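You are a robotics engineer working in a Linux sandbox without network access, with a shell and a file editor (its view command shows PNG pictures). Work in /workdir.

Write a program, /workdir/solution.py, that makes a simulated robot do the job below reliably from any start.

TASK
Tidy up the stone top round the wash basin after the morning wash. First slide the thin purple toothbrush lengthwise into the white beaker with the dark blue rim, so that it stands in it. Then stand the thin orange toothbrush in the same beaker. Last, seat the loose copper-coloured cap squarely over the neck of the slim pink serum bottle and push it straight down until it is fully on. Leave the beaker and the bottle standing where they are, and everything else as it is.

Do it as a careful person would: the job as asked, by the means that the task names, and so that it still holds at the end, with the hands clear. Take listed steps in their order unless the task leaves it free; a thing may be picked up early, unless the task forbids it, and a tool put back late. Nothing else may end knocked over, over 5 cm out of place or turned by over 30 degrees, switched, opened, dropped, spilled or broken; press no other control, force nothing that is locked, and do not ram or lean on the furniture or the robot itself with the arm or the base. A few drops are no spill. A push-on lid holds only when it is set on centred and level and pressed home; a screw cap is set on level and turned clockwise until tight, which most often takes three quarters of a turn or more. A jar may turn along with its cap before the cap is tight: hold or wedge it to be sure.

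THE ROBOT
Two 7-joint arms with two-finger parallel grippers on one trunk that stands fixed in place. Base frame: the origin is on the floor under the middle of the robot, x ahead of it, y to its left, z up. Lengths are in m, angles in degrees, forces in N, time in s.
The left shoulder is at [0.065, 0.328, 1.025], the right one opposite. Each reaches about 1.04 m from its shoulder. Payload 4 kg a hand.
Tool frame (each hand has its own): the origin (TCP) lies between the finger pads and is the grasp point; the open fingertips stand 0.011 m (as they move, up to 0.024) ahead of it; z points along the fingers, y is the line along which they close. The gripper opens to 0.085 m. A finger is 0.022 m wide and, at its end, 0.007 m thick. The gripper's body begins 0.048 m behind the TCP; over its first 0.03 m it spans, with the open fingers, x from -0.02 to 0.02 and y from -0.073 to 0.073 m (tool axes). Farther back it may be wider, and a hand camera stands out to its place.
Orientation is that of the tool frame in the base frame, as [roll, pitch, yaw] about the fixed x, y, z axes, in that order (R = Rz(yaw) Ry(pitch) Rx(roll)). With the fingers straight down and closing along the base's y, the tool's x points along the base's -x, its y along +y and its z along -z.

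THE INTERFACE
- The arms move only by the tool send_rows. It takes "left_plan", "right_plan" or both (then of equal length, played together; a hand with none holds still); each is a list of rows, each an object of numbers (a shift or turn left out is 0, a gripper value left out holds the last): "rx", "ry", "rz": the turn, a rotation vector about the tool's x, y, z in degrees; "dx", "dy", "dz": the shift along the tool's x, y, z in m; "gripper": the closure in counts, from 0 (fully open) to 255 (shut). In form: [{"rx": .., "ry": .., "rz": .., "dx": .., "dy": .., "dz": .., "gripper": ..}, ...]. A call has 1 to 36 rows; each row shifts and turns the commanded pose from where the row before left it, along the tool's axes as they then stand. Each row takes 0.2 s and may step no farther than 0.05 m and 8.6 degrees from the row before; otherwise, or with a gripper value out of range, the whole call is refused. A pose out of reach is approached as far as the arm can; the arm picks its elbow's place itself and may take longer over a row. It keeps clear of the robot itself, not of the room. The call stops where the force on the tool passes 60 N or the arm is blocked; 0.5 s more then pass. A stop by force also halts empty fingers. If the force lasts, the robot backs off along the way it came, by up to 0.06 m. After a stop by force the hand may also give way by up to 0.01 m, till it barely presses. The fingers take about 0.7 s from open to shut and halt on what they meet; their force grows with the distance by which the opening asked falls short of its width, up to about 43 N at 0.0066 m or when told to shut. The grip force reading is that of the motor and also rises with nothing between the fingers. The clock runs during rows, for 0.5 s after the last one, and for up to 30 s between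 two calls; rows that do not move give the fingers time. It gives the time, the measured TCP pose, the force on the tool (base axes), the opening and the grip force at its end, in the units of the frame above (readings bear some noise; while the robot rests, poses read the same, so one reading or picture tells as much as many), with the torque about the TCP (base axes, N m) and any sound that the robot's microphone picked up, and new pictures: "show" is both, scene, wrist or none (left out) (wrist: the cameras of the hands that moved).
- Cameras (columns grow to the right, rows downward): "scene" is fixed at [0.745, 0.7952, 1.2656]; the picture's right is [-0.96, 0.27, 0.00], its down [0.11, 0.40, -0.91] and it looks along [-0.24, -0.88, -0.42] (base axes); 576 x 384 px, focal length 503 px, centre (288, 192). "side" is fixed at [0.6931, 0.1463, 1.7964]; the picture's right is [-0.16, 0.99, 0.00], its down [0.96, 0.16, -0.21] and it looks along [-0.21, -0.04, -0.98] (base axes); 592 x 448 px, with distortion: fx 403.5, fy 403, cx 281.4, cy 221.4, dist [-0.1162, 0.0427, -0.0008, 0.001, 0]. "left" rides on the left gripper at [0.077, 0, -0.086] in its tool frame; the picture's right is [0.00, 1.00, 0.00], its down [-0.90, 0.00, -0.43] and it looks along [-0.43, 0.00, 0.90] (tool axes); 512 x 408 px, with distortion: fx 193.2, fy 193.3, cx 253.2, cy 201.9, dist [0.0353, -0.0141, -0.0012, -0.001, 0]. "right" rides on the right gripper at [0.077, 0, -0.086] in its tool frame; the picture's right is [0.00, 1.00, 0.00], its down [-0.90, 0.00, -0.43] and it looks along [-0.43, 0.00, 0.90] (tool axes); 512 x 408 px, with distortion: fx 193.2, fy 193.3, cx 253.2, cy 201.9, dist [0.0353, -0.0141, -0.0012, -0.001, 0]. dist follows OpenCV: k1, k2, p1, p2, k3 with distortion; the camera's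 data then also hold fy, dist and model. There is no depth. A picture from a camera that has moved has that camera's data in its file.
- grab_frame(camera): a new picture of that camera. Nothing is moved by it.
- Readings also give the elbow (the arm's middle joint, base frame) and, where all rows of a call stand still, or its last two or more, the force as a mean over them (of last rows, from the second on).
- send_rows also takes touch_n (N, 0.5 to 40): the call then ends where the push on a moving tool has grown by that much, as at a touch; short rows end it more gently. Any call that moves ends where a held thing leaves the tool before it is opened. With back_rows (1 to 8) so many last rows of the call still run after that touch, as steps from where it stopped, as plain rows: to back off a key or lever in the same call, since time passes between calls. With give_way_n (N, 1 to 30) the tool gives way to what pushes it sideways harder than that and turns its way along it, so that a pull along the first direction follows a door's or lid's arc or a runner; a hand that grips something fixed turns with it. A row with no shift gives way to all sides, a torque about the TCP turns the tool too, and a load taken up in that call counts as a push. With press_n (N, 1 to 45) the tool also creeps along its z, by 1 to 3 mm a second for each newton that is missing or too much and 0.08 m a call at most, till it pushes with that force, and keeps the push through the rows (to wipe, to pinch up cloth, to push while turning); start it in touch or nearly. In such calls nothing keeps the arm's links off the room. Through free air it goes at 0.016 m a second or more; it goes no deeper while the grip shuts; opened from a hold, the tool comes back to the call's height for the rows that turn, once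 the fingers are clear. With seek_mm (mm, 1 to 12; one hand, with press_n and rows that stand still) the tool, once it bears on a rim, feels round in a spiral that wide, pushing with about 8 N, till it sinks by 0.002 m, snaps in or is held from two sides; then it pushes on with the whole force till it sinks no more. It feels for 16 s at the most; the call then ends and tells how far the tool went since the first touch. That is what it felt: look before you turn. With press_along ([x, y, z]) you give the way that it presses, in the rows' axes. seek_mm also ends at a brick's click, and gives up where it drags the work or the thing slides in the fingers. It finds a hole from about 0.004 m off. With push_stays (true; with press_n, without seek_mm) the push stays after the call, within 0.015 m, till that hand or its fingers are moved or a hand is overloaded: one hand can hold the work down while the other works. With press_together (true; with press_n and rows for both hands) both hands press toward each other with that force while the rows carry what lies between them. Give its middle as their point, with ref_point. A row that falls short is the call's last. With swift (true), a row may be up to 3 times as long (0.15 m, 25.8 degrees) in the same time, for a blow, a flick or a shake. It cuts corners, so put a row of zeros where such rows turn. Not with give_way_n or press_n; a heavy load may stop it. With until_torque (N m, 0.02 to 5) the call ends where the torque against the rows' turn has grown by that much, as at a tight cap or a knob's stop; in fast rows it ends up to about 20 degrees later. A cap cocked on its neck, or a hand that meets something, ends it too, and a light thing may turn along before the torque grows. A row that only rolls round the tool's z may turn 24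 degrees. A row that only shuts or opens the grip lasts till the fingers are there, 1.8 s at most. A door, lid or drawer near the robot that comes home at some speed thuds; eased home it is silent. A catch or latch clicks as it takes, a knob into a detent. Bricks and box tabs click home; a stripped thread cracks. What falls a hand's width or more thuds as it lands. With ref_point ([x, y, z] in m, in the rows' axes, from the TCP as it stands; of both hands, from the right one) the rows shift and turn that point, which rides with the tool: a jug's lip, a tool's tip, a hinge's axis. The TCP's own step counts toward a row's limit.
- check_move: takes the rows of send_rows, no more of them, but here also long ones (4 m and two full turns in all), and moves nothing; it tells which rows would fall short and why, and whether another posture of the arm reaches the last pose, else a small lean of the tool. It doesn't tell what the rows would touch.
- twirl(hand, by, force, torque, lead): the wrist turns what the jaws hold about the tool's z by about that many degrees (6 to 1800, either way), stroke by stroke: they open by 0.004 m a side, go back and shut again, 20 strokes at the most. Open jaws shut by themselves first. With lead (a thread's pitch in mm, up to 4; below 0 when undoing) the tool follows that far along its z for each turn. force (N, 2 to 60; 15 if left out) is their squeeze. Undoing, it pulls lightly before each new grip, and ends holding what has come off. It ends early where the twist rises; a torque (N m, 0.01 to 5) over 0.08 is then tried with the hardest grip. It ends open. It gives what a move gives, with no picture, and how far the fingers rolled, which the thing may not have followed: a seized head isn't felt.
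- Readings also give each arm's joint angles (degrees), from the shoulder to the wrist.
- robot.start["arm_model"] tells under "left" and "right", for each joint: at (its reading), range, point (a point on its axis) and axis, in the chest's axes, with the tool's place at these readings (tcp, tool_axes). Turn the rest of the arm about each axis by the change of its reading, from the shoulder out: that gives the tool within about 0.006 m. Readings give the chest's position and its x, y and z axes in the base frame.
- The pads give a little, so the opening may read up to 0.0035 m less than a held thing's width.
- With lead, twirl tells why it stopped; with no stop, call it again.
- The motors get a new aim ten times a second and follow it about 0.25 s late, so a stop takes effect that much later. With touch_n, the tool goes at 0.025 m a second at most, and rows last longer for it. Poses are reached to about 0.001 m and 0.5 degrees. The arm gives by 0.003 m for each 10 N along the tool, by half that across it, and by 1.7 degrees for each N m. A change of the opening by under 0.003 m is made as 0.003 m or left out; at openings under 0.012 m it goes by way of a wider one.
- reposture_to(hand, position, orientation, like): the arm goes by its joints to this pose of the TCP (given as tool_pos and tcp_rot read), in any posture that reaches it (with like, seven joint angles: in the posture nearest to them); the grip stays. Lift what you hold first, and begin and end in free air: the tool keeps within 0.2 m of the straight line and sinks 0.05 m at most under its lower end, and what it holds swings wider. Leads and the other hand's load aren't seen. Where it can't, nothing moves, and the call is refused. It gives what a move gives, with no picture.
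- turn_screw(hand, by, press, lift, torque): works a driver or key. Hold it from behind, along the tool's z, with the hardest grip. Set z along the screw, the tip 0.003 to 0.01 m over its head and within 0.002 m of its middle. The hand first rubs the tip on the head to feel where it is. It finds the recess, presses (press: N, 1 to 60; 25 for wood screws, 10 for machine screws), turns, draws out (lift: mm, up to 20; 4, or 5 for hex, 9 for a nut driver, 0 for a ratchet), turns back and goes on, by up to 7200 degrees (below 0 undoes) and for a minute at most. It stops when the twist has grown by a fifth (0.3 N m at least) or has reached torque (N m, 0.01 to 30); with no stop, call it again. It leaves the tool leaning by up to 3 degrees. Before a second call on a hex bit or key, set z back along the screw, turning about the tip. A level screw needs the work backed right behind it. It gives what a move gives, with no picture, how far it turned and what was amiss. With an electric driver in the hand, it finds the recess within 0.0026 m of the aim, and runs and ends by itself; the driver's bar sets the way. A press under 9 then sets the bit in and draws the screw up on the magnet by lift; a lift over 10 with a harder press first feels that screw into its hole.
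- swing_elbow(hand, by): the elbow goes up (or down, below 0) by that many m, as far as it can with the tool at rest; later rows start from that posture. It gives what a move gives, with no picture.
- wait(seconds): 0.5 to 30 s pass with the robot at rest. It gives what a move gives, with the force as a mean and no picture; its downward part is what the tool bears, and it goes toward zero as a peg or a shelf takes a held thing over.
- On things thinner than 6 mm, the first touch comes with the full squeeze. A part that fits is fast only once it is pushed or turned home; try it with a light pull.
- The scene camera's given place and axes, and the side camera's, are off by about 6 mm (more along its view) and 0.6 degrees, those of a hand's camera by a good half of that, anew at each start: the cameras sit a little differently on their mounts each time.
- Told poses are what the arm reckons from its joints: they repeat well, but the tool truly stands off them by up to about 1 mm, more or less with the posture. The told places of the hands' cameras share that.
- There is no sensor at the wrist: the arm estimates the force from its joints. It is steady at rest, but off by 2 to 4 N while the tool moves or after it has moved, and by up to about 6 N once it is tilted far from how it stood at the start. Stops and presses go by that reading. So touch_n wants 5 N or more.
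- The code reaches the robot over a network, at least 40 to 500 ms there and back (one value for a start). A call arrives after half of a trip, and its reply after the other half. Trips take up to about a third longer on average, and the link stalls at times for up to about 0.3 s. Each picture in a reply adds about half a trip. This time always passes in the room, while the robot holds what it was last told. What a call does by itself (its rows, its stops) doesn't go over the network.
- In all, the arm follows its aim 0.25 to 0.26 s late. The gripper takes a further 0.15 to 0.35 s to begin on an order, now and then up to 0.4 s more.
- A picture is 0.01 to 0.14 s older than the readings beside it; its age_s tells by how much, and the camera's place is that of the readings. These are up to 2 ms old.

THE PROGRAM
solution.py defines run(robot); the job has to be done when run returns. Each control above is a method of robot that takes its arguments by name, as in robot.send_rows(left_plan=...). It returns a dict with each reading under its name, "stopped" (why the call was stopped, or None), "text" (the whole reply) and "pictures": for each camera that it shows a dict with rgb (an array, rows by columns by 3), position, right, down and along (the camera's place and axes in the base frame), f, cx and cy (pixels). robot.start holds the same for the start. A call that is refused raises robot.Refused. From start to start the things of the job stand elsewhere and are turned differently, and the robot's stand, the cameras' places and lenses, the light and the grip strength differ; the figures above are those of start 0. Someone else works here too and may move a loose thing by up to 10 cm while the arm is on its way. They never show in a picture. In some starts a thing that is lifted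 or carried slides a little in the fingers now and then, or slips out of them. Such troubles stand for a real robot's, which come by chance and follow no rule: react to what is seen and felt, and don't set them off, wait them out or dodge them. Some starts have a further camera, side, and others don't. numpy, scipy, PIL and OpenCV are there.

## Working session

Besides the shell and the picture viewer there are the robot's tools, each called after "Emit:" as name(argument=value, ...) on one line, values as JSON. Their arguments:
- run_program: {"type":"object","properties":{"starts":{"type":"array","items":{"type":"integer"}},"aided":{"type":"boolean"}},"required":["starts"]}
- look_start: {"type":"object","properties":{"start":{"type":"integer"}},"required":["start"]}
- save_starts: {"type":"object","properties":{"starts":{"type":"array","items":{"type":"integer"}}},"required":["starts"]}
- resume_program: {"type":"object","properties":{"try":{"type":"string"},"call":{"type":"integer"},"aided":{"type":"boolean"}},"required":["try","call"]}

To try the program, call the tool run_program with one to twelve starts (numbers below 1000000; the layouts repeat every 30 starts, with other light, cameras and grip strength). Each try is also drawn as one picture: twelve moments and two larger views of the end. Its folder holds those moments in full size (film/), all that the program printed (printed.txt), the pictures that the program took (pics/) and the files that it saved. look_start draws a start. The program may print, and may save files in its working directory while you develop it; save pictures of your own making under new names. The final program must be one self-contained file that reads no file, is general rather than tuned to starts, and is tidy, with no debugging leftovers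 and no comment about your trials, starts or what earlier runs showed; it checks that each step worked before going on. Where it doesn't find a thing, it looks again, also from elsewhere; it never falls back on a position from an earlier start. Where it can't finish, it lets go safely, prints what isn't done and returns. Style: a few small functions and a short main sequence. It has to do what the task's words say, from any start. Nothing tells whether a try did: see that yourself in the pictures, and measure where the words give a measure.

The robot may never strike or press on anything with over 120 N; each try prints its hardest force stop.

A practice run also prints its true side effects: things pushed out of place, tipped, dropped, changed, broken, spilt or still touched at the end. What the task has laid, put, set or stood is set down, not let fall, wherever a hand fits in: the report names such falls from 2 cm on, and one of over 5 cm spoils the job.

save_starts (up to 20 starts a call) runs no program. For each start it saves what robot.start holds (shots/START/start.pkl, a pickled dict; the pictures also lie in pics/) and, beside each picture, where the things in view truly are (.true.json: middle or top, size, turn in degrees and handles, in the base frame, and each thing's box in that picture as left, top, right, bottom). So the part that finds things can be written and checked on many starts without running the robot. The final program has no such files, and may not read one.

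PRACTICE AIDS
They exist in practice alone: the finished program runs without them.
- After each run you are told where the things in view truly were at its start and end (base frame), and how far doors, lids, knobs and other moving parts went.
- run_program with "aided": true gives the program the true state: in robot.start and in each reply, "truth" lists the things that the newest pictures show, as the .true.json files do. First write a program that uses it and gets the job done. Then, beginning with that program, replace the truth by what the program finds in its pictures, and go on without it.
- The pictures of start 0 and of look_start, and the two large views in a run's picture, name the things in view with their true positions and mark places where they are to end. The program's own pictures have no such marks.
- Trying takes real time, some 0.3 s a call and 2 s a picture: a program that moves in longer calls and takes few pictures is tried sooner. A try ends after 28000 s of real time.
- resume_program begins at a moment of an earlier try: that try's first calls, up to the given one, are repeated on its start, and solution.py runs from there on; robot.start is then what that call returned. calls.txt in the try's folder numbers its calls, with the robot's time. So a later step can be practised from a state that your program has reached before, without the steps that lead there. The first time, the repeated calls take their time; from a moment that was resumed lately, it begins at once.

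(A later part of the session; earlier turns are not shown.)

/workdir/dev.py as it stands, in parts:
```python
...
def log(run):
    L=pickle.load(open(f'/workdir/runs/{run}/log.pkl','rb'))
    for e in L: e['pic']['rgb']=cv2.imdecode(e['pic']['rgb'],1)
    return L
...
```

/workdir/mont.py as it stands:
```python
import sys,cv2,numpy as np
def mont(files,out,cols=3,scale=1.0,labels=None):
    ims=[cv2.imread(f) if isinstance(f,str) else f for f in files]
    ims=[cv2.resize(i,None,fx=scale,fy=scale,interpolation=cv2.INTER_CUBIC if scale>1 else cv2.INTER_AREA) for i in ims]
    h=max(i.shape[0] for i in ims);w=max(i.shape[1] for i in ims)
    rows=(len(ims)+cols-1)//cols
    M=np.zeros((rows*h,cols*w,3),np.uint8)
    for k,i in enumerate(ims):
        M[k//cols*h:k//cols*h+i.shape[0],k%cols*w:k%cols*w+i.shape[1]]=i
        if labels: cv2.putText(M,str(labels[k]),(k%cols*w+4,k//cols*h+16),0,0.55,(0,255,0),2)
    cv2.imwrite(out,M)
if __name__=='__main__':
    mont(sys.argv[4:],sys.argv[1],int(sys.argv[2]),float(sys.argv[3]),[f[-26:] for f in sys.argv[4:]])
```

View /workdir/runs/010_start7/film.png

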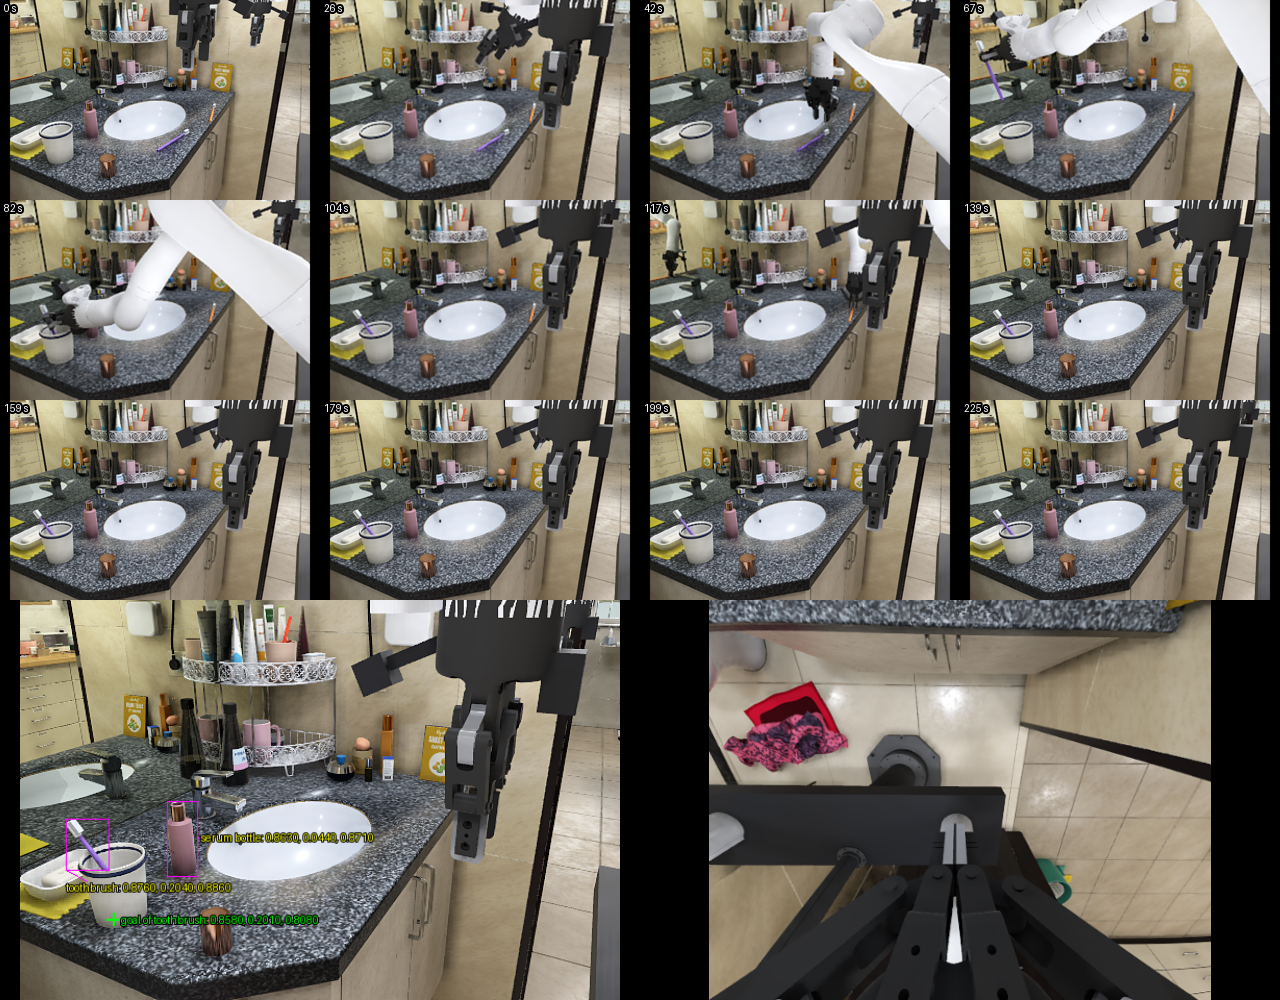

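```bash
cd /workdir && python3 - <<'E'
import dev
from mont import mont
L=dev.log('010_start7')
S=[e for e in L if e['tag'].startswith('survey') and e['t']>122][:7]
for e in S: print(e['cam'],e['t'],e['truth']['orange'])
mont([e['pic']['rgb'][...,::-1].copy() for e in S if e['cam']!='scene'],'tmp/a.png',3,1,[e['cam'] for e in S if e['cam']!='scene'])
E
```

```text
right 125.6 {'name': 'toothbrush', 'centre': [0.773, -0.209, 0.657], 'size': [0.18, 0.011, 0.016], 'yaw': 70.0, 'tilt': 179, 'foot_top_z': [0.647, 0.666], 't': 125.6}
right 130.0 {'name': 'toothbrush', 'centre': [0.773, -0.209, 0.657], 'size': [0.18, 0.011, 0.016], 'yaw': 70.0, 'tilt': 179, 'foot_top_z': [0.647, 0.666], 't': 130.0}
right 132.8 {'name': 'toothbrush', 'centre': [0.773, -0.209, 0.657], 'size': [0.18, 0.011, 0.016], 'yaw': 70.0, 'tilt': 179, 'foot_top_z': [0.647, 0.666], 't': 132.8}
right 135.6 {'name': 'toothbrush', 'centre': [0.773, -0.209, 0.657], 'size': [0.18, 0.011, 0.016], 'yaw': 70.0, 'tilt': 179, 'foot_top_z': [0.647, 0.666], 't': 135.6}
right 138.6 {'name': 'toothbrush', 'centre': [0.773, -0.209, 0.657], 'size': [0.18, 0.011, 0.016], 'yaw': 70.0, 'tilt': 179, 'foot_top_z': [0.647, 0.666], 't': 138.6}
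scene 138.6 {'name': 'toothbrush', 'centre': [0.773, -0.209, 0.657], 'size': [0.18, 0.011, 0.016], 'yaw': 70.0, 'tilt': 179, 'foot_top_z': [0.647, 0.666], 't': 138.6}
side 138.6 {'name': 'toothbrush', 'centre': [0.773, -0.209, 0.657], 'size': [0.18, 0.011, 0.016], 'yaw': 70.0, 'tilt': 179, 'foot_top_z': [0.647, 0.666], 't': 138.6}
```

View /workdir/tmp/a.png

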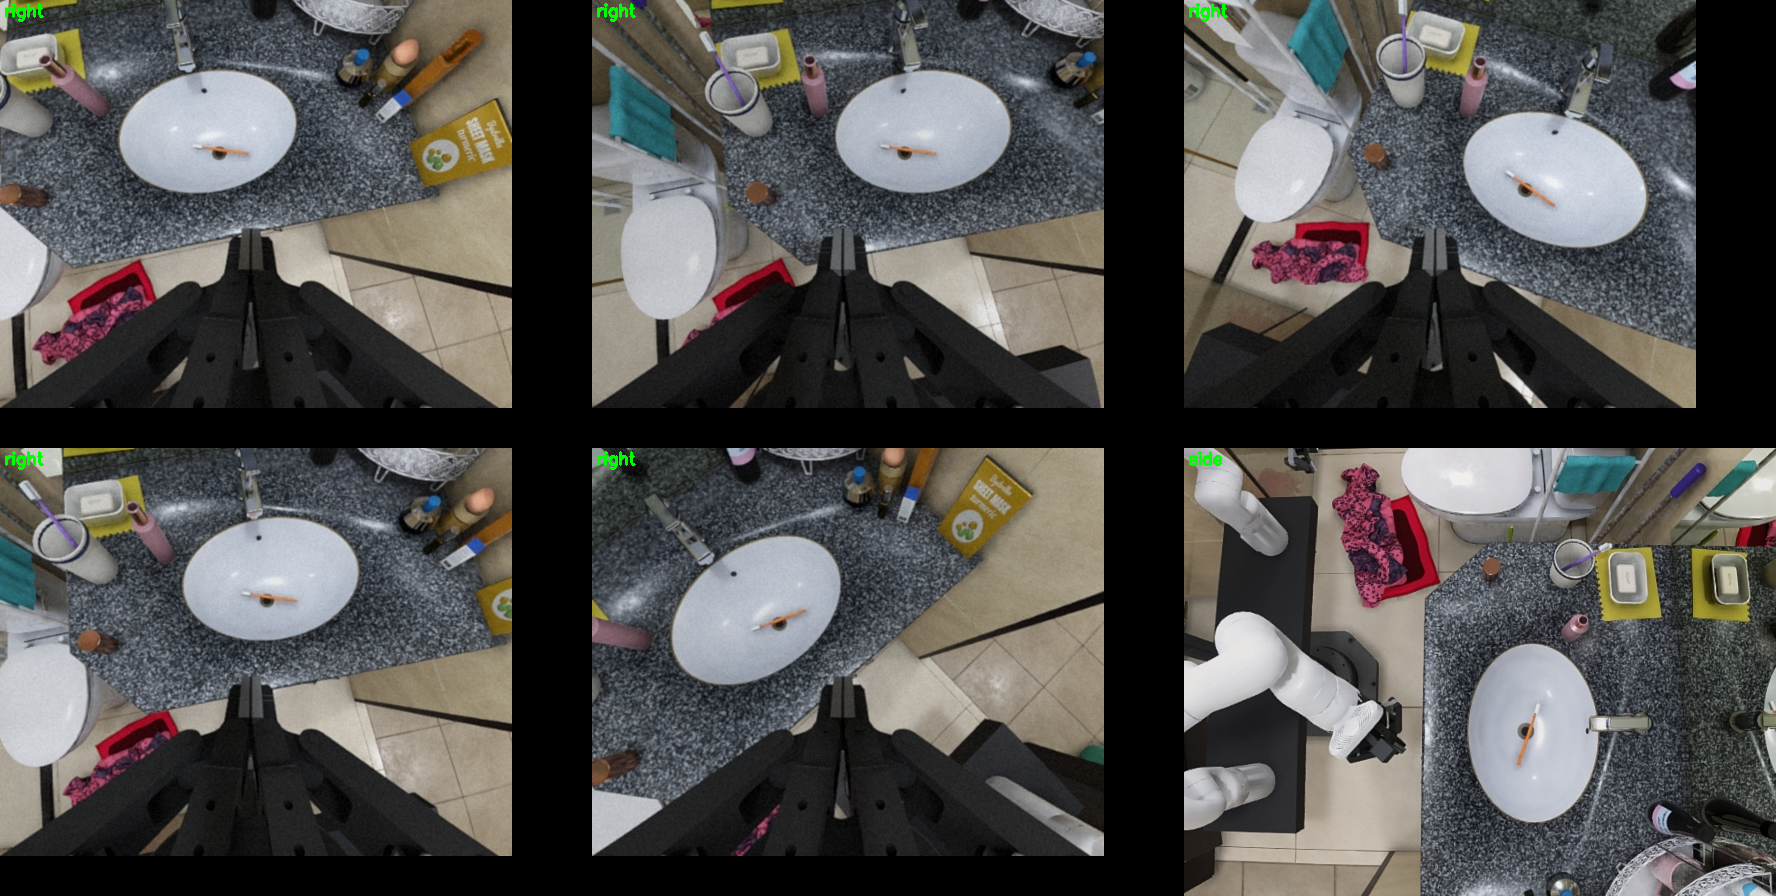

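Emit:
run_program(starts=[15,16,17,18,19,20,21,22,23,24,25,26], aided=true)

```text
start 15: the program ran to its end; ended at 217 s after 96 calls; force stops 0; side effects: none; picture: runs/011_start15/film.png
truly, at the start (base frame, m): toothbrush middle [0.609, 0.087, 0.812], turned -41.0 degrees; white beaker top [0.91, 0.205, 0.808], turned -154.0 degrees; toothbrush middle [0.641, -0.296, 0.812], turned -59.0 degrees; serum bottle middle [0.72, 0.114, 0.871], turned -90.0 degrees; serum cap middle [0.74, 0.214, 0.831], turned -90.0 degrees
truly, at the end (base frame, m): toothbrush middle [0.93, 0.205, 0.887], turned -27.0 degrees; white beaker top [0.91, 0.206, 0.808], turned -154.0 degrees; toothbrush middle [0.919, 0.184, 0.887], turned -37.0 degrees; serum bottle middle [0.72, 0.114, 0.871], turned -90.0 degrees
truly, parts that move: switch box cover turns from 0 (shut) to 120 (open) degrees: -0 at the start, -0 to -0 on the way, -0 at the end; basin tap lever turns from 0 (shut) to 25 (open) degrees: -0 at the start, -0 to -0 on the way, -0 at the end; vanity left door turns from 0 (shut) to 100 (open) degrees: 0 at the start, 0 to 0 on the way, 0 at the end
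Done.

start 16: the program ran to its end; ended at 646 s after 332 calls; force stops 0; side effects: none; picture: runs/011_start16/film.png
truly, at the start (base frame, m): toothbrush middle [0.536, 0.222, 0.812], turned 71.0 degrees; white beaker top [0.803, 0.365, 0.808], turned -157.0 degrees; toothbrush middle [0.557, -0.358, 0.812], turned -140.0 degrees; serum bottle middle [0.709, 0.211, 0.871], turned 103.0 degrees
truly, at the end (base frame, m): toothbrush middle [0.818, 0.351, 0.885], turned -24.0 degrees; white beaker top [0.803, 0.365, 0.808], turned -157.0 degrees; toothbrush middle [0.823, 0.365, 0.888], turned -23.0 degrees; serum bottle middle [0.71, 0.211, 0.871], turned 103.0 degrees; face mask sachet middle [0.572, -0.528, 0.878], turned 180.0 degrees; face mask sachet middle [0.575, -0.537, 0.879], turned 180.0 degrees; switch box cover middle [0.685, -0.504, 1.219], turned to -0.0 degrees (shut 0.0, open 120.0)
truly, parts that move: switch box cover turns from 0 (shut) to 120 (open) degrees: -0 at the start, -0 to -0 on the way, -0 at the end; basin tap lever turns from 0 (shut) to 25 (open) degrees: -0 at the start, -0 to -0 on the way, -0 at the end
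cap: the cap does not find the neck
cap: the cap does not find the neck
Done.

start 17: the program ran to its end; ended at 274 s after 124 calls; force stops 0; side effects: none; picture: runs/011_start17/film.png
truly, at the start (base frame, m): toothbrush middle [0.548, 0.296, 0.812], turned -61.0 degrees; white beaker top [0.447, 0.75, 0.808], turned 43.0 degrees; toothbrush middle [0.757, 0.172, 0.812], turned 25.0 degrees; serum bottle middle [0.526, 0.595, 0.871], turned 14.0 degrees; serum cap middle [0.361, 0.643, 0.831], turned -45.0 degrees
truly, at the end (base frame, m): toothbrush middle [0.465, 0.751, 0.887], turned 13.0 degrees; white beaker top [0.447, 0.75, 0.808], turned 43.0 degrees; toothbrush middle [0.466, 0.764, 0.887], turned 15.0 degrees; serum bottle middle [0.527, 0.596, 0.871], turned 14.0 degrees; serum cap middle [0.527, 0.596, 0.937], turned -69.0 degrees
truly, parts that move: vanity left door turns from 0 (shut) to 100 (open) degrees: 0 at the start, 0 to 0 on the way, 0 at the end; shampoo pump slides from 0 (shut) to 14 (open) mm: -0 at the start, -0 to -0 on the way, -0 at the end; basin tap lever turns from 0 (shut) to 25 (open) degrees: -0 at the start, -0 to -0 on the way, -0 at the end
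orange: it slipped out of the fingers
Done.

start 18: the program ran to its end; ended at 220 s after 82 calls; force stops 0; side effects: none; picture: runs/011_start18/film.png
truly, at the start (base frame, m): toothbrush middle [0.6, -0.025, 0.812], turned 143.0 degrees; white beaker top [0.862, 0.204, 0.808], turned -103.0 degrees; toothbrush middle [0.624, -0.182, 0.812], turned 118.0 degrees; serum bottle middle [0.733, 0.146, 0.871], turned 89.0 degrees; serum cap middle [0.695, 0.3, 0.831], turned -90.0 degrees
truly, at the end (base frame, m): toothbrush middle [0.88, 0.204, 0.886], turned 3.0 degrees; white beaker top [0.862, 0.203, 0.808], turned -104.0 degrees; toothbrush middle [0.878, 0.227, 0.891], turned 21.0 degrees; serum bottle middle [0.733, 0.146, 0.871], turned 89.0 degrees
truly, parts that move: switch box cover turns from 0 (shut) to 120 (open) degrees: -0 at the start, -0 to -0 on the way, -0 at the end; vanity left door turns from 0 (shut) to 100 (open) degrees: 0 at the start, 0 to 0 on the way, 0 at the end; basin tap lever turns from 0 (shut) to 25 (open) degrees: -0 at the start, -0 to -0 on the way, -0 at the end
Done.

start 19: the program ran to its end; ended at 239 s after 98 calls; force stops 0; side effects: none; picture: runs/011_start19/film.png
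truly, at the start (base frame, m): toothbrush middle [0.565, 0.007, 0.812], turned -178.0 degrees; white beaker top [0.834, 0.239, 0.808], turned 72.0 degrees; toothbrush middle [0.592, -0.418, 0.812], turned 136.0 degrees; serum bottle middle [0.728, 0.282, 0.871], turned -74.0 degrees; serum cap middle [0.658, 0.25, 0.831], turned -90.0 degrees
truly, at the end (base frame, m): toothbrush middle [0.858, 0.255, 0.892], turned 20.0 degrees; white beaker top [0.837, 0.241, 0.808], turned 72.0 degrees; toothbrush middle [0.834, 0.216, 0.888], turned -58.0 degrees; serum bottle middle [0.728, 0.282, 0.871], turned -74.0 degrees
truly, parts that move: switch box cover turns from 0 (shut) to 120 (open) degrees: -0 at the start, -0 to -0 on the way, -0 at the end; vanity left door turns from 0 (shut) to 100 (open) degrees: 0 at the start, 0 to 0 on the way, 0 at the end; basin tap lever turns from 0 (shut) to 25 (open) degrees: -0 at the start, -0 to -0 on the way, -0 at the end
Done.

start 20: the program ran to its end; ended at 291 s after 123 calls; force stops 0; side effects: none; picture: runs/011_start20/film.png
truly, at the start (base frame, m): toothbrush middle [0.572, -0.045, 0.812], turned 99.0 degrees; white beaker top [0.822, 0.179, 0.808], turned 48.0 degrees; toothbrush middle [0.566, -0.279, 0.812], turned 108.0 degrees; serum bottle middle [0.849, 0.049, 0.871], turned -17.0 degrees; serum cap middle [0.69, 0.161, 0.831], turned -90.0 degrees
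truly, at the end (base frame, m): toothbrush middle [0.842, 0.167, 0.889], turned 4.0 degrees; white beaker top [0.822, 0.179, 0.808], turned 47.0 degrees; toothbrush middle [0.828, 0.207, 0.891], turned 55.0 degrees; serum bottle middle [0.847, 0.048, 0.871], turned -14.0 degrees
truly, parts that move: basin tap lever turns from 0 (shut) to 25 (open) degrees: -0 at the start, -0 to -0 on the way, -0 at the end
orange: it slipped out of the fingers
Done.

start 21: the program ran to its end; ended at 239 s after 104 calls; force stops 0; side effects: none; picture: runs/011_start21/film.png
truly, at the start (base frame, m): toothbrush middle [0.572, 0.136, 0.812], turned 112.0 degrees; white beaker top [0.863, 0.306, 0.808], turned -141.0 degrees; toothbrush middle [0.597, -0.41, 0.812], turned -162.0 degrees; serum bottle middle [0.667, 0.146, 0.871], turned 172.0 degrees; serum cap middle [0.69, 0.217, 0.831], turned -90.0 degrees; toothbrush beaker middle [0.863, 0.306, 0.857], turned -141.0 degrees
truly, at the end (base frame, m): toothbrush middle [0.882, 0.306, 0.887], turned 14.0 degrees; white beaker top [0.863, 0.306, 0.808], turned -142.0 degrees; toothbrush middle [0.879, 0.316, 0.887], turned 14.0 degrees; serum bottle middle [0.668, 0.144, 0.871], turned 172.0 degrees; face mask sachet middle [0.572, -0.578, 0.878], turned 180.0 degrees
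truly, parts that move: switch box cover turns from 0 (shut) to 120 (open) degrees: -0 at the start, -0 to -0 on the way, -0 at the end; vanity left door turns from 0 (shut) to 100 (open) degrees: 0 at the start, 0 to 0 on the way, 0 at the end; shampoo pump slides from 0 (shut) to 14 (open) mm: -0 at the start, -0 to -0 on the way, -0 at the end; basin tap lever turns from 0 (shut) to 25 (open) degrees: -0 at the start, -0 to -0 on the way, -0 at the end
Done.

start 22: the program ran to its end; ended at 205 s after 101 calls; force stops 0; side effects: none; picture: runs/011_start22/film.png
truly, at the start (base frame, m): toothbrush middle [0.546, -0.094, 0.812], turned 97.0 degrees; white beaker top [0.887, 0.199, 0.808], turned 178.0 degrees; toothbrush middle [0.571, -0.344, 0.812], turned -117.0 degrees; serum bottle middle [0.768, 0.25, 0.871], turned -112.0 degrees
truly, at the end (base frame, m): toothbrush middle [0.77, -0.171, 0.658], turned 87.0 degrees; white beaker top [0.887, 0.199, 0.808], turned 178.0 degrees; toothbrush middle [0.571, -0.344, 0.812], turned -117.0 degrees; serum bottle middle [0.768, 0.25, 0.871], turned -112.0 degrees
truly, parts that move: switch box cover turns from 0 (shut) to 120 (open) degrees: -0 at the start, -0 to -0 on the way, -0 at the end; vanity left door turns from 0 (shut) to 100 (open) degrees: 0 at the start, 0 to 0 on the way, 0 at the end; basin tap lever turns from 0 (shut) to 25 (open) degrees: -0 at the start, -0 to -0 on the way, -0 at the end
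purple: the beaker is not where it was
purple: not found: bottle, purple
purple: not found: bottle, purple
purple: not found: bottle, purple
purple: not found: bottle, purple
purple: not found: bottle, purple
Not done: purple, orange, cap

start 23: the program ran to its end; ended at 195 s after 79 calls; force stops 0; side effects: none; picture: runs/011_start23/film.png
truly, at the start (base frame, m): toothbrush middle [0.551, -0.168, 0.812], turned -118.0 degrees; white beaker top [0.812, 0.172, 0.808], turned -143.0 degrees; toothbrush middle [0.604, -0.354, 0.812], turned -99.0 degrees; serum bottle middle [0.772, 0.291, 0.871], turned 68.0 degrees; serum cap middle [0.69, 0.203, 0.831], turned -90.0 degrees; toothbrush beaker middle [0.812, 0.172, 0.857], turned -143.0 degrees
truly, at the end (base frame, m): toothbrush middle [0.83, 0.175, 0.887], turned 13.0 degrees; white beaker top [0.812, 0.172, 0.808], turned -143.0 degrees; toothbrush middle [0.832, 0.164, 0.889], turned 11.0 degrees; serum bottle middle [0.772, 0.291, 0.871], turned 68.0 degrees
truly, parts that move: vanity left door turns from 0 (shut) to 100 (open) degrees: 0 at the start, 0 to 0 on the way, 0 at the end; vanity right door turns from 0 (shut) to 84 (open) degrees: 0 at the start, 0 to 0 on the way, 0 at the end; basin tap lever turns from 0 (shut) to 25 (open) degrees: -0 at the start, -0 to -0 on the way, -0 at the end; shampoo pump slides from 0 (shut) to 14 (open) mm: -0 at the start, -0 to -0 on the way, -0 at the end
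Done.

start 24: the program ran to its end; ended at 290 s after 157 calls; force stops 0; side effects: orange toothbrush on the floor; picture: runs/011_start24/film.png
truly, at the start (base frame, m): toothbrush middle [0.273, -0.518, 0.812], turned 54.0 degrees; white beaker top [0.766, -0.418, 0.808], turned -161.0 degrees; toothbrush middle [0.18, -0.725, 0.812], turned -128.0 degrees; serum bottle middle [0.569, -0.439, 0.871], turned -23.0 degrees; serum cap middle [0.643, -0.404, 0.831], turned -135.0 degrees; basin tap lever middle [0.641, -0.828, 0.9], turned to -0.0 degrees (shut 0.0, open 25.0); toothbrush beaker middle [0.766, -0.418, 0.857], turned -161.0 degrees
truly, at the end (base frame, m): toothbrush middle [0.783, -0.422, 0.887], turned -11.0 degrees; white beaker top [0.766, -0.418, 0.808], turned -161.0 degrees; toothbrush middle [1.039, -0.103, 0.005], turned -45.0 degrees; serum bottle middle [0.569, -0.439, 0.871], turned -23.0 degrees
truly, parts that move: basin tap lever turns from 0 (shut) to 25 (open) degrees: -0 at the start, -0 to -0 on the way, -0 at the end; vanity left door turns from 0 (shut) to 100 (open) degrees: 0 at the start, 0 to 0 on the way, 0 at the end; shampoo pump slides from 0 (shut) to 14 (open) mm: -0 at the start, -0 to -0 on the way, -0 at the end
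purple: stopped in row 33 (left hand): the arm was blocked (hand on something outside); the commanded pose is now the measured one
orange: the brush does not stand in the beaker
orange: not found: orange
orange: not found: orange
orange: not found: orange
orange: not found: orange
orange: not found: orange
Not done: orange, cap

start 25: the program ran to its end; ended at 228 s after 105 calls; force stops 0; side effects: none; picture: runs/011_start25/film.png
truly, at the start (base frame, m): toothbrush middle [0.559, 0.142, 0.812], turned -87.0 degrees; white beaker top [0.754, 0.242, 0.808], turned -105.0 degrees; toothbrush middle [0.556, -0.102, 0.812], turned -77.0 degrees; serum bottle middle [0.671, 0.128, 0.871], turned -104.0 degrees; serum cap middle [0.647, 0.25, 0.831], turned -90.0 degrees
truly, at the end (base frame, m): toothbrush middle [0.773, 0.242, 0.887], turned 12.0 degrees; white beaker top [0.754, 0.242, 0.808], turned -106.0 degrees; toothbrush middle [0.771, 0.252, 0.887], turned 12.0 degrees; serum bottle middle [0.672, 0.126, 0.871], turned -104.0 degrees
truly, parts that move: switch box cover turns from 0 (shut) to 120 (open) degrees: -0 at the start, -0 to -0 on the way, -0 at the end; basin tap lever turns from 0 (shut) to 25 (open) degrees: -0 at the start, -0 to -0 on the way, -0 at the end
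orange: it slipped out of the fingers
Done.

start 26: the program ran to its end; ended at 241 s after 108 calls; force stops 0; side effects: none; picture: runs/011_start26/film.png
truly, at the start (base frame, m): toothbrush middle [0.63, 0.063, 0.812], turned -78.0 degrees; white beaker top [0.833, 0.272, 0.808], turned 11.0 degrees; toothbrush middle [0.611, -0.248, 0.812], turned 31.0 degrees; serum bottle middle [0.741, 0.157, 0.871], turned -115.0 degrees
truly, at the end (base frame, m): toothbrush middle [0.849, 0.265, 0.887], turned -7.0 degrees; white beaker top [0.832, 0.272, 0.808], turned 10.0 degrees; toothbrush middle [0.851, 0.276, 0.887], turned -7.0 degrees; serum bottle middle [0.741, 0.158, 0.871], turned -115.0 degrees
truly, parts that move: switch box cover turns from 0 (shut) to 120 (open) degrees: -0 at the start, -0 to -0 on the way, -0 at the end; basin tap lever turns from 0 (shut) to 25 (open) degrees: -0 at the start, -0 to -0 on the way, -0 at the end; vanity left door turns from 0 (shut) to 100 (open) degrees: 0 at the start, 0 to 0 on the way, 0 at the end
Done.
```

```bash
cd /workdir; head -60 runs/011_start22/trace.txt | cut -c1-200
```

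```text
  #1 7.6 send_ l [0.2998, 0.3295, 1.1315] F[0.5, 0.0, 1.8] op0.0851 q[-10, -10, -7, 99, -1, 90, 2]  
  #2 15.4 send_ r [0.4822, -0.217, 1.1336] F[1.2, 2.1, 0.3] op0.0851 q[25, -3, -2, 104, 25, 52, -47]  
  #4 19.6 send_ r [0.522, 0.0806, 1.1347] F[0.0, 2.0, 0.8] op0.0851 q[51, 30, -9, 60, 37, 77, -71]  
LOCATE beaker 6 True [ 0.666 -0.047  0.804] [-221.4 -245.7]
LOCATE bottle 6 True [0.774 0.243 0.804] [ 6.1 -6.9]
LOCATE cap 6 True [0.688 0.165 0.804] [-2.5  5. ]
LOCATE purple 6 True [ 0.552 -0.1    0.81 ] [ 6.4 -5.6]
LOCATE orange 6 True [ 0.567 -0.345  0.81 ] [-4.1 -1. ]
COST 1.2 right
  #6 25.5 send_ r [0.5219, 0.0804, 1.1348] F[-0.2, 2.3, 0.9] op0.038 q[51, 30, -9, 60, 37, 77, -71]  
  #7 30.5 send_ r [0.5449, -0.0557, 0.8998] F[0.3, 1.8, -0.4] op0.038 q[10, 40, -36, 86, 33, 54, 40]  
  #8 32.1 swing r [0.5452, -0.0556, 0.8996] F[0.7, 1.0, 0.3] op0.038 q[18, 36, -20, 86, 21, 51, 49]  
LOCATE purple 1 True [ 0.545 -0.101  0.81 ] [-0.6 -6.6]
  #10 34.4 send_ r [0.5367, -0.0574, 0.8656] F[-0.2, 0.5, 0.1] op0.038 q[20, 38, -19, 90, 23, 45, 47]  
  #11 37.0 send_ r [0.5367, -0.0578, 0.8313] F[-0.7, 0.6, 2.3] op0.0384 q[20, 41, -17, 92, 24, 41, 45]  
LOCATE purple 1 True [ 0.547 -0.106  0.81 ] [  0.6 -11.6]
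  #13 39.1 send_ r [0.5367, -0.0576, 0.8309] F[0.2, 1.4, 3.8] op0.0099 q[20, 41, -18, 92, 24, 41, 45]  
PICKED purple right None
OFFSET -0.4
  #15 41.4 send_ r [0.536, -0.0574, 0.8997] F[-0.4, 0.3, 0.8] op0.0099 q[19, 36, -20, 87, 21, 51, 48]  
  #16 45.3 send_ r [0.6038, -0.0761, 1.0603] F[-0.2, 1.0, -0.2] op0.0099 q[20, 29, -7, 66, 4, 69, -2]  
LOCATE beaker 1 False  
  #18 48.7 send_ r [0.6416, -0.1112, 1.0601] F[0.9, 0.2, -0.2] op0.0099 q[5, 39, -20, 51, 1, 81, 49]  
LOCATE beaker 1 False  
  #20 53.6 send_ r [0.6013, -0.0237, 1.0607] F[0.8, 0.8, -0.3] op0.0099 q[38, 38, 7, 51, 7, 82, -53]  
LOCATE beaker 1 True [ 0.599 -0.055  0.804] [-288.  -253.6]
COST 0.3 
  #22 56.0 send_ r [0.6006, -0.0244, 1.1341] F[0.5, 1.3, 0.4] op0.0099 q[37, 39, 7, 34, 7, 96, -50]  
  #24 60.6 send_ r [0.6392, -0.0399, 1.0867] F[0.0, -2.6, 0.1] op0.0099 q[-36, 53, -76, 111, 0, -15, 49]  
  #25 64.9 swing r [0.6397, -0.0396, 1.0866] F[0.1, -3.4, -0.5] op0.0099 q[-7, 28, -22, 112, 57, -40, -32]  
TURN -1.5 tail-true [-1.2 -3.7  7.1]
  #27 67.2 send_ r [0.6359, -0.0417, 1.0733] F[0.6, -2.9, 1.1] op0.0099 q[-7, 29, -21, 112, 58, -39, -32]  
  #28 72.6 send_ r [0.6104, -0.0574, 0.9671] F[0.2, -2.9, 0.1] op0.0099 q[-5, 40, -16, 121, 48, -53, -12]  
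  #29 77.3 send_ r [0.603, -0.0612, 0.9343] F[1.3, -3.0, 3.4] op0.0099 q[-4, 45, -14, 123, 46, -58, -6]  
  #30 78.7 send_ r [0.6029, -0.0612, 0.9323] F[0.1, -2.2, 0.5] op0.0375 q[-4, 45, -14, 123, 46, -58, -6]  
  #31 81.1 send_ r [0.5741, -0.096, 0.9322] F[0.3, -1.7, -0.3] op0.0375 q[-9, 44, -13, 129, 51, -62, -4]  
  #32 84.2 send_ r [0.5737, -0.0972, 1.1345] F[1.0, -1.7, 0.1] op0.0375 q[-16, 14, -20, 119, 73, -45, -49]  
  #33 92.0 repos r [0.5379, -0.0856, 1.1339] F[0.0, 1.0, 0.4] op0.0375 q[25, 20, -2, 67, 0, 77, 0]  
  #34 93.8 send_ r [0.5383, -0.0858, 1.0604] F[0.1, 0.9, 0.2] op0.0375 q[25, 20, -2, 80, 1, 64, 0]  
LOCATE beaker 1 False  
  #36 97.2 send_ r [0.5781, -0.1195, 1.0605] F[0.1, 0.4, -0.2] op0.0375 q[8, 28, -11, 68, -6, 74, 54]  
LOCATE beaker 1 False  
  #38 102.3 send_ r [0.5337, -0.0339, 1.0603] F[0.6, 0.8, -0.1] op0.0375 q[46, 28, 12, 69, 6, 74, -54]  
LOCATE beaker 1 False  
SETBACK inspect_beaker the beaker is not where it was
SETBACK stand_brush the beaker is not where it was
  #40 105.8 send_ r [0.4842, -0.2243, 1.1335] F[-0.1, 1.2, 0.7] op0.0375 q[43, -4, 15, 104, 26, 53, -48]  
  #42 110.2 send_ r [0.5301, 0.0725, 1.1331] F[1.1, 2.1, -0.4] op0.0375 q[59, 29, 8, 61, 27, 73, -66]  
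  #44 113.0 send_ r [0.5254, 0.0431, 1.1344] F[-0.2, 0.8, -1.0] op0.0375 q[44, 16, -1, 81, 18, 51, -32]  
  #46 116.0 send_ r [0.5071, -0.0759, 1.1334] F[-0.9, 1.8, 0.1] op0.0375 q[50, 10, 5, 88, 30, 61, -63]  
  #48 118.7 send_ r [0.4897, -0.1949, 1.1347] F[0.5, 2.2, 0.2] op0.0375 q[49, 9, 11, 89, 33, 74, -83]  
LOCATE beaker 7 True [0.891 0.209 0.804] [ 4.4 10.1]
LOCATE bottle 7 False  
LOCATE cap 7 True [0.687 0.167 0.804] [-2.5  7.3]
LOCATE purple 7 False  
LOCATE orange 7 True [ 0.566 -0.35   0.81 ] [-5.1 -6. ]
SETBACK survey not found: bottle, purple
  #52 125.2 send_ r [0.486, -0.2239, 1.1334] F[-0.3, 1.6, 0.2] op0.0375 q[42, -4, 13, 104, 26, 53, -48]  
  #54 129.4 send_ r [0.5292, 0.0738, 1.1333] F[-0.5, 0.9, -0.8] op0.0375 q[59, 29, 6, 61, 28, 73, -66]  
  #56 132.3 send_ r [0.5257, 0.0423, 1.1349] F[0.0, 2.1, -0.1] op0.0375 q[43, 16, -3, 81, 18, 51, -32]  
```

View /workdir/runs/011_start22/film.png

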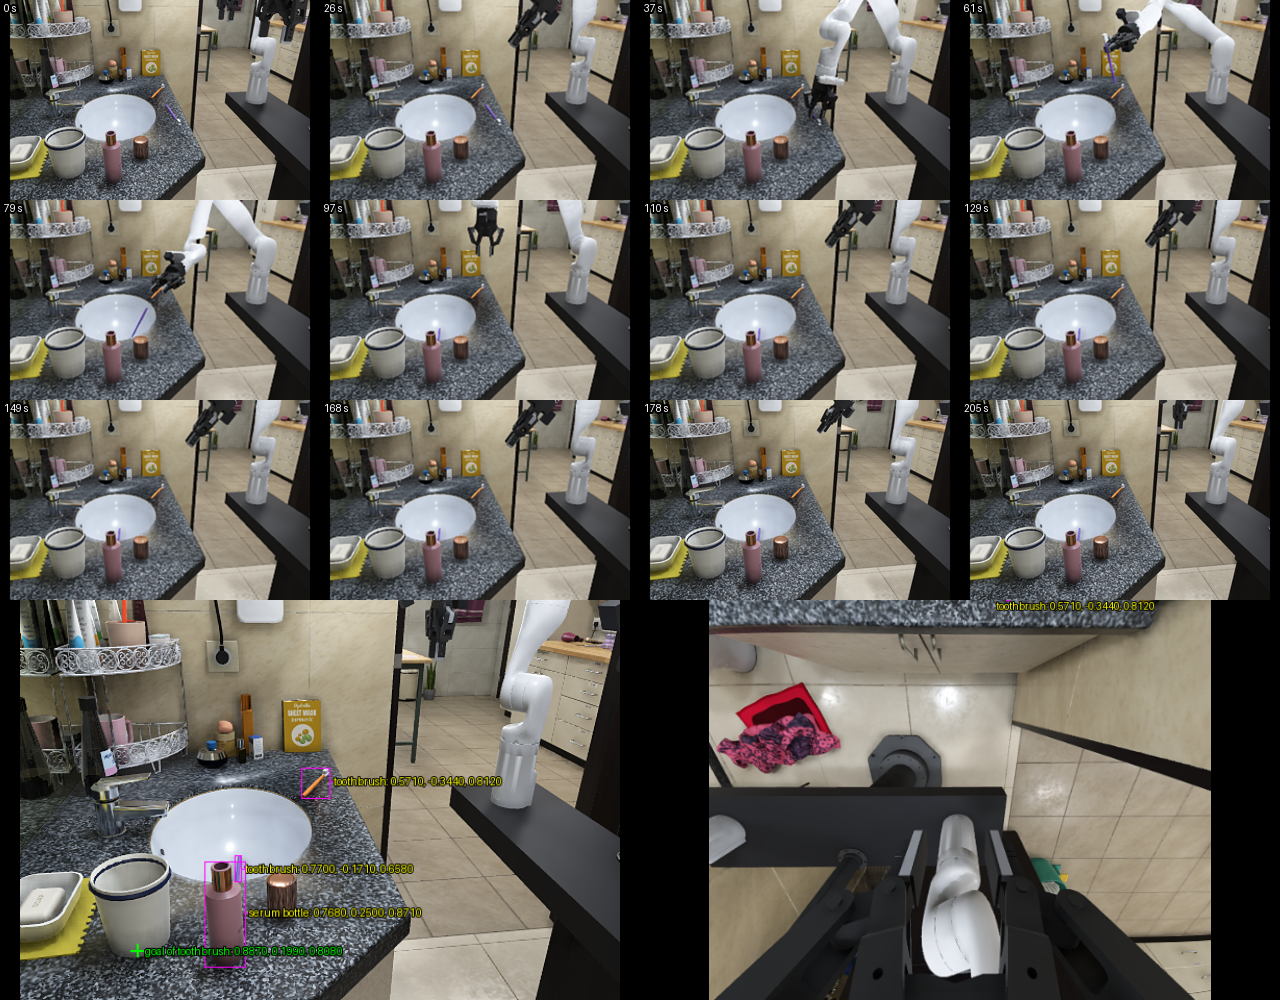

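```bash
cd /workdir && head -112 runs/011_start24/trace.txt | cut -c1-165 | grep -v 'LOCATE.* [67] True'
```

```text
  #1 7.5 send_ l [0.3042, 0.3207, 1.1279] F[-2.2, -0.9, 2.0] op0.0852 q[31, -11, 23, 100, 4, 90, -6] stopped in row 33 (left hand): the arm was blocked (hand on some
SETBACK survey stopped in row 33 (left hand): the arm was blocked (hand on something outside); the commanded pose is now the measured one
  #2 13.4 send_ r [0.2971, -0.4927, 1.134] F[-2.0, -0.2, 1.3] op0.0852 q[19, -31, 15, 120, 36, 68, -55]  
  #4 17.3 send_ r [0.5037, -0.2742, 1.1333] F[-2.8, -0.4, 0.2] op0.0852 q[25, 7, -4, 92, 36, 72, -82]  
  #6 19.8 send_ r [0.4833, -0.2969, 1.1346] F[-1.0, 0.1, 1.6] op0.0852 q[18, -6, 1, 106, 21, 50, -39]  
  #8 22.3 send_ r [0.4002, -0.3831, 1.1334] F[-2.3, 1.9, 0.6] op0.0852 q[14, -11, -2, 110, 32, 66, -70]  
  #10 24.8 send_ r [0.3179, -0.4687, 1.1343] F[-1.3, 1.4, -0.1] op0.0852 q[6, -13, -1, 111, 35, 78, -87]  
COST 1.3 right
  #14 30.5 send_ r [0.3177, -0.4689, 1.1344] F[-0.8, 1.2, 1.3] op0.0379 q[6, -13, -1, 112, 35, 78, -88]  
  #15 36.2 send_ r [0.2965, -0.4859, 0.9001] F[-0.2, -0.8, 1.2] op0.0379 q[-9, 17, 30, 120, -9, 55, 100]  
  #16 37.1 swing r [0.2965, -0.4859, 0.9002] F[-0.2, -0.7, 1.3] op0.0379 q[-9, 17, 30, 120, -9, 55, 100]  
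LOCATE purple 1 True [ 0.274 -0.521  0.81 ] [ 0.7 -2.9]
CHANGE purple [ 0.085 -0.027  0.   ] yaw 54.0 92.0 tilt 0 t 37.1 38.8 pick_up:purple
  #18 38.8 send_ r [0.3018, -0.488, 0.865] F[0.8, -0.6, 1.6] op0.0379 q[-11, 22, 28, 122, -12, 49, 102]  
  #19 41.2 send_ r [0.3021, -0.4864, 0.8305] F[0.6, 0.3, 1.9] op0.0376 q[-14, 26, 25, 124, -15, 42, 106]  
LOCATE purple 1 True [ 0.36 -0.55  0.81] [ 2.4 -4.5]
  #21 43.1 send_ r [0.3011, -0.4865, 0.9009] F[0.2, 0.0, 0.9] op0.0379 q[-10, 17, 28, 119, -8, 55, 99]  
LOCATE purple 1 True [ 0.359 -0.549  0.81 ] [ 1.4 -3.5]
COST 0.4 right
  #23 44.8 send_ r [0.301, -0.4864, 0.9007] F[0.2, 0.1, 0.9] op0.0379 q[-10, 17, 28, 119, -8, 55, 99]  
  #24 47.2 send_ r [0.3587, -0.5043, 0.899] F[-0.1, -0.8, 1.0] op0.0379 q[-13, 16, 21, 118, -8, 46, 132]  
LOCATE purple 1 True [ 0.36  -0.549  0.81 ] [ 1.8 -3.5]
  #26 48.9 send_ r [0.3583, -0.5047, 0.8634] F[0.0, -0.4, 1.8] op0.0379 q[-15, 21, 19, 121, -11, 39, 133]  
  #27 51.3 send_ r [0.3598, -0.5042, 0.8285] F[-0.9, -1.4, 1.8] op0.0379 q[-17, 25, 17, 123, -13, 33, 135]  
LOCATE purple 1 True [ 0.36  -0.552  0.81 ] [ 1.8 -6.5]
  #29 53.0 send_ r [0.36, -0.5044, 0.8284] F[-1.3, -0.8, 1.8] op0.01 q[-17, 25, 17, 123, -13, 33, 135]  
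PICKED purple right None
OFFSET 2.1
  #31 54.9 send_ r [0.3588, -0.5049, 0.8984] F[-1.6, 0.9, -0.4] op0.01 q[-14, 16, 19, 118, -7, 46, 130]  
  #32 59.6 send_ r [0.7023, -0.4107, 1.0594] F[-2.0, 0.6, 0.5] op0.01 q[9, 39, 37, 54, -25, 77, 13]  
  #33 60.8 swing r [0.7022, -0.4107, 1.0601] F[-1.9, 0.7, 0.2] op0.01 q[6, 38, 31, 54, -21, 76, 11]  
LOCATE beaker 1 True [ 0.767 -0.416  0.804] [0.8 2.4]
COST 0.1 
  #35 62.7 send_ r [0.7028, -0.4106, 1.134] F[-0.9, 0.3, 0.5] op0.01 q[3, 39, 30, 37, -21, 91, 8]  
  #36 69.2 repos r [0.8081, -0.4275, 1.1342] F[-4.2, 0.1, 0.3] op0.01 q[-1, 28, 1, 95, -33, -21, 27]  
  #37 70.7 send_ r [0.808, -0.4257, 1.0872] F[-3.5, -0.2, 0.6] op0.01 q[-4, 32, -2, 99, -26, -30, 21]  
TURN -0.25 tail-true [-2.1  0.5  3.2]
  #39 72.5 send_ r [0.8042, -0.4261, 1.072] F[-4.8, -0.7, 1.9] op0.01 q[-5, 33, -4, 101, -24, -31, 19]  
  #40 77.5 send_ r [0.7759, -0.4182, 0.9657] F[-4.4, -0.7, 1.7] op0.01 q[-5, 43, -5, 110, -18, -50, 12]  
  #41 81.9 send_ r [0.7689, -0.4163, 0.9408] F[-1.7, -0.2, 2.4] op0.01 q[-5, 46, -5, 111, -17, -55, 10] stopped in row 19 (right hand): the force on the tool changed
  #42 83.8 send_ r [0.7691, -0.4163, 0.9404] F[-3.2, 0.0, 1.5] op0.01 q[-5, 46, -5, 111, -17, -54, 10] stopped in row 6 (right hand): the force on the tool changed b
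  #43 85.0 send_ r [0.7691, -0.4163, 0.9402] F[-3.3, 0.0, 1.1] op0.0379 q[-5, 46, -5, 111, -17, -54, 10]  
  #44 87.2 send_ r [0.7257, -0.4047, 0.9404] F[-4.3, -1.1, 0.2] op0.0379 q[-4, 44, -6, 120, -18, -60, 9]  
  #45 89.8 send_ r [0.7261, -0.4047, 1.1346] F[-4.3, -0.5, -0.8] op0.0379 q[0, 19, 0, 111, -32, -28, 25]  
  #46 96.5 repos r [0.6982, -0.4071, 1.1345] F[0.6, 0.9, 0.5] op0.0379 q[-6, 37, 1, 38, -1, 88, 0]  
  #47 98.2 send_ r [0.6993, -0.4076, 1.0599] F[-1.7, 0.1, 0.9] op0.0379 q[-6, 36, 1, 54, -1, 74, 0]  
LOCATE beaker 1 True [ 0.69  -0.402  0.804] [-75.5  15.8]
STANDING purple False -11.0 [0.808, 0.965]
  #49 101.8 send_ r [0.6371, -0.4454, 1.0603] F[0.6, -1.7, 1.4] op0.0379 q[-25, 33, -14, 61, -4, 77, 53]  
LOCATE beaker 1 True [ 0.768 -0.418  0.804] [1.9 0.2]
STANDING purple (array([ 0.029, -0.008,  0.008]), array([ 0.03, -0.01,  1.  ])) -11.0 [0.808, 0.965]
COST 5.0 right
  #51 104.1 send_ r [0.6371, -0.4453, 1.0602] F[0.7, -1.7, 1.3] op0.0379 q[-25, 33, -14, 61, -4, 77, 52]  
  #52 109.4 send_ r [0.2093, -0.6776, 0.9015] F[0.0, 1.7, -0.2] op0.0379 q[-55, 17, 0, 118, 22, 41, 91]  
LOCATE orange 1 True [ 0.177 -0.729  0.81 ] [-3.3 -3.6]
  #54 111.1 send_ r [0.2035, -0.6929, 0.8655] F[-0.9, 0.2, 0.5] op0.0379 q[-56, 22, 1, 119, 23, 34, 90]  
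  #55 113.6 send_ r [0.204, -0.6939, 0.8303] F[-0.5, -0.6, 1.7] op0.0379 q[-55, 27, 3, 121, 26, 29, 87]  
LOCATE orange 1 True [ 0.174 -0.731  0.81 ] [-6.2 -5.7]
  #57 115.3 send_ r [0.2049, -0.6934, 0.8306] F[-1.1, -0.5, 1.9] op0.01 q[-54, 27, 4, 121, 26, 28, 86]  
PICKED orange right relay
OFFSET 1.6
  #59 117.2 send_ r [0.2049, -0.6937, 0.9009] F[-0.2, -0.3, 0.6] op0.01 q[-56, 19, 0, 116, 21, 41, 93]  
  #60 124.8 send_ r [0.4667, -0.3982, 0.9013] F[-0.1, -0.1, 0.2] op0.01 q[-7, 19, 15, 115, -28, 41, -97]  
  #61 126.2 send_ r [0.4653, -0.3967, 0.8585] F[0.2, -0.7, 1.4] op0.01 q[-8, 24, 13, 118, -33, 34, -92]  
  #62 128.9 send_ r [0.4655, -0.3964, 0.831] F[0.0, 0.9, 2.0] op0.01 q[-12, 27, 9, 120, -38, 29, -86]  
  #63 130.3 send_ r [0.4656, -0.3964, 0.831] F[0.0, 0.9, 2.2] op0.0352 q[-12, 27, 9, 120, -38, 29, -86]  
  #64 131.9 send_ r [0.466, -0.3966, 0.9011] F[-0.1, 0.3, 0.2] op0.0352 q[-6, 19, 16, 115, -29, 41, -96]  
COST 0.6 right
  #65 133.9 send_ r [0.466, -0.3966, 0.9011] F[-0.1, 0.3, 0.3] op0.0379 q[-6, 19, 16, 116, -29, 41, -96]  
  #66 141.3 send_ r [0.5332, -0.3395, 0.898] F[0.6, -0.7, 1.6] op0.0379 q[-14, 32, -20, 93, 13, 56, 30]  
LOCATE orange 1 True [ 0.494 -0.372  0.81 ] [-2.7 -2.2]
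  #68 143.0 send_ r [0.5275, -0.3437, 0.8638] F[-1.4, -0.8, 2.1] op0.0379 q[-14, 34, -19, 97, 14, 50, 29]  
  #69 145.5 send_ r [0.5273, -0.344, 0.8287] F[0.4, -0.6, 1.2] op0.0379 q[-13, 38, -18, 99, 15, 45, 28]  
LOCATE orange 1 True [ 0.492 -0.374  0.81 ] [-4.5 -3.5]
  #71 147.2 send_ r [0.5274, -0.344, 0.8291] F[0.9, -0.5, 1.2] op0.01 q[-13, 38, -18, 99, 15, 45, 28]  
PICKED orange right None
OFFSET 1.5
  #73 149.1 send_ r [0.5275, -0.3434, 0.8988] F[0.0, 0.8, 1.3] op0.01 q[-15, 31, -20, 94, 12, 56, 31]  
  #74 152.5 send_ r [0.6998, -0.4104, 1.0609] F[-2.0, 0.7, 1.5] op0.01 q[-11, 36, -8, 54, 5, 74, -2]  
LOCATE beaker 1 True [ 0.814 -0.282  0.804] [ 47.6 136.4]
STANDING purple False -11.0 [0.808, 0.965]
  #76 156.0 send_ r [0.7362, -0.3331, 1.0454] F[-0.3, -0.7, 0.9] op0.01 q[-18, 40, -23, 57, 0, 64, 35]  
LOCATE beaker 1 True [ 0.829 -0.149  0.804] [ 63.1 268.8]
STANDING purple False -11.0 [0.808, 0.965]
  #78 159.6 send_ r [0.7391, -0.1224, 1.0462] F[-1.8, -1.1, 1.6] op0.01 q[24, 44, 1, 46, 15, 71, -42]  
LOCATE beaker 1 True [ 0.84  -0.026  0.804] [ 73.9 392.1]
STANDING purple False -11.0 [0.808, 0.965]
COST 0.3 
  #80 162.3 send_ r [0.7393, -0.1225, 1.1339] F[-1.0, -0.2, -0.4] op0.01 q[24, 44, 1, 29, 14, 84, -38]  
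  #81 168.1 repos r [0.8543, 0.0179, 1.1338] F[-1.8, -2.2, 0.8] op0.01 q[19, 42, -1, 72, 33, -13, -22]  
  #82 169.5 send_ r [0.8542, 0.0177, 1.0868] F[-1.2, -0.6, 1.0] op0.01 q[23, 45, 4, 76, 28, -20, -20]  
TURN 0.0 tail-true [-0.6  0.3  4. ]
  #84 171.3 send_ r [0.8523, 0.0149, 1.0716] F[-2.4, -0.5, 2.3] op0.01 q[23, 46, 6, 77, 26, -24, -19]  
  #85 176.3 send_ r [0.8382, -0.0098, 0.9651] F[-3.6, -0.2, 2.0] op0.01 q[24, 53, 9, 86, 19, -39, -12]  
  #86 180.8 send_ r [0.8335, -0.0185, 0.9307] F[-2.6, -1.3, 0.6] op0.01 q[24, 56, 10, 87, 18, -43, -12]  
  #87 182.1 send_ r [0.8335, -0.0185, 0.9306] F[-3.5, -0.9, 0.1] op0.0379 q[24, 57, 10, 87, 18, -44, -12]  thud
  #88 184.3 send_ r [0.7949, -0.04, 0.9316] F[-2.0, 0.4, 1.4] op0.0379 q[23, 53, 10, 97, 17, -51, -9]  
  #89 187.1 send_ r [0.7942, -0.0404, 1.1338] F[-3.5, -0.4, -0.6] op0.0379 q[19, 33, 3, 90, 33, -24, -22]  
  #90 192.7 repos r [0.7416, -0.064, 1.1342] F[-0.8, -0.5, 1.5] op0.0379 q[21, 39, 0, 40, 0, 69, 0]  
  #91 194.6 send_ r [0.7418, -0.064, 1.0376] F[-1.3, -0.7, 0.5] op0.0379 q[20, 39, -1, 58, 0, 51, 0]  
LOCATE beaker 1 True [0.832 0.021 0.804] [ 66.3 439.2]
STANDING orange False -45.0 [-0.001, 0.011]
  #93 197.7 send_ r [0.7643, -0.0732, 1.0278] F[-1.5, 0.2, 1.1] op0.0379 q[1, 47, -22, 51, -7, 56, 43]  
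LOCATE beaker 1 True [ 0.698 -0.006  0.804] [-67.7 412. ]
STANDING orange False -45.0 [-0.001, 0.011]
  #95 201.9 send_ r [0.6174, -0.0012, 1.0545] F[-0.8, -0.9, 1.7] op0.0379 q[40, 36, 8, 57, 7, 70, -38]  
LOCATE beaker 1 True [ 0.613 -0.024  0.804] [-152.9  394.2]
```

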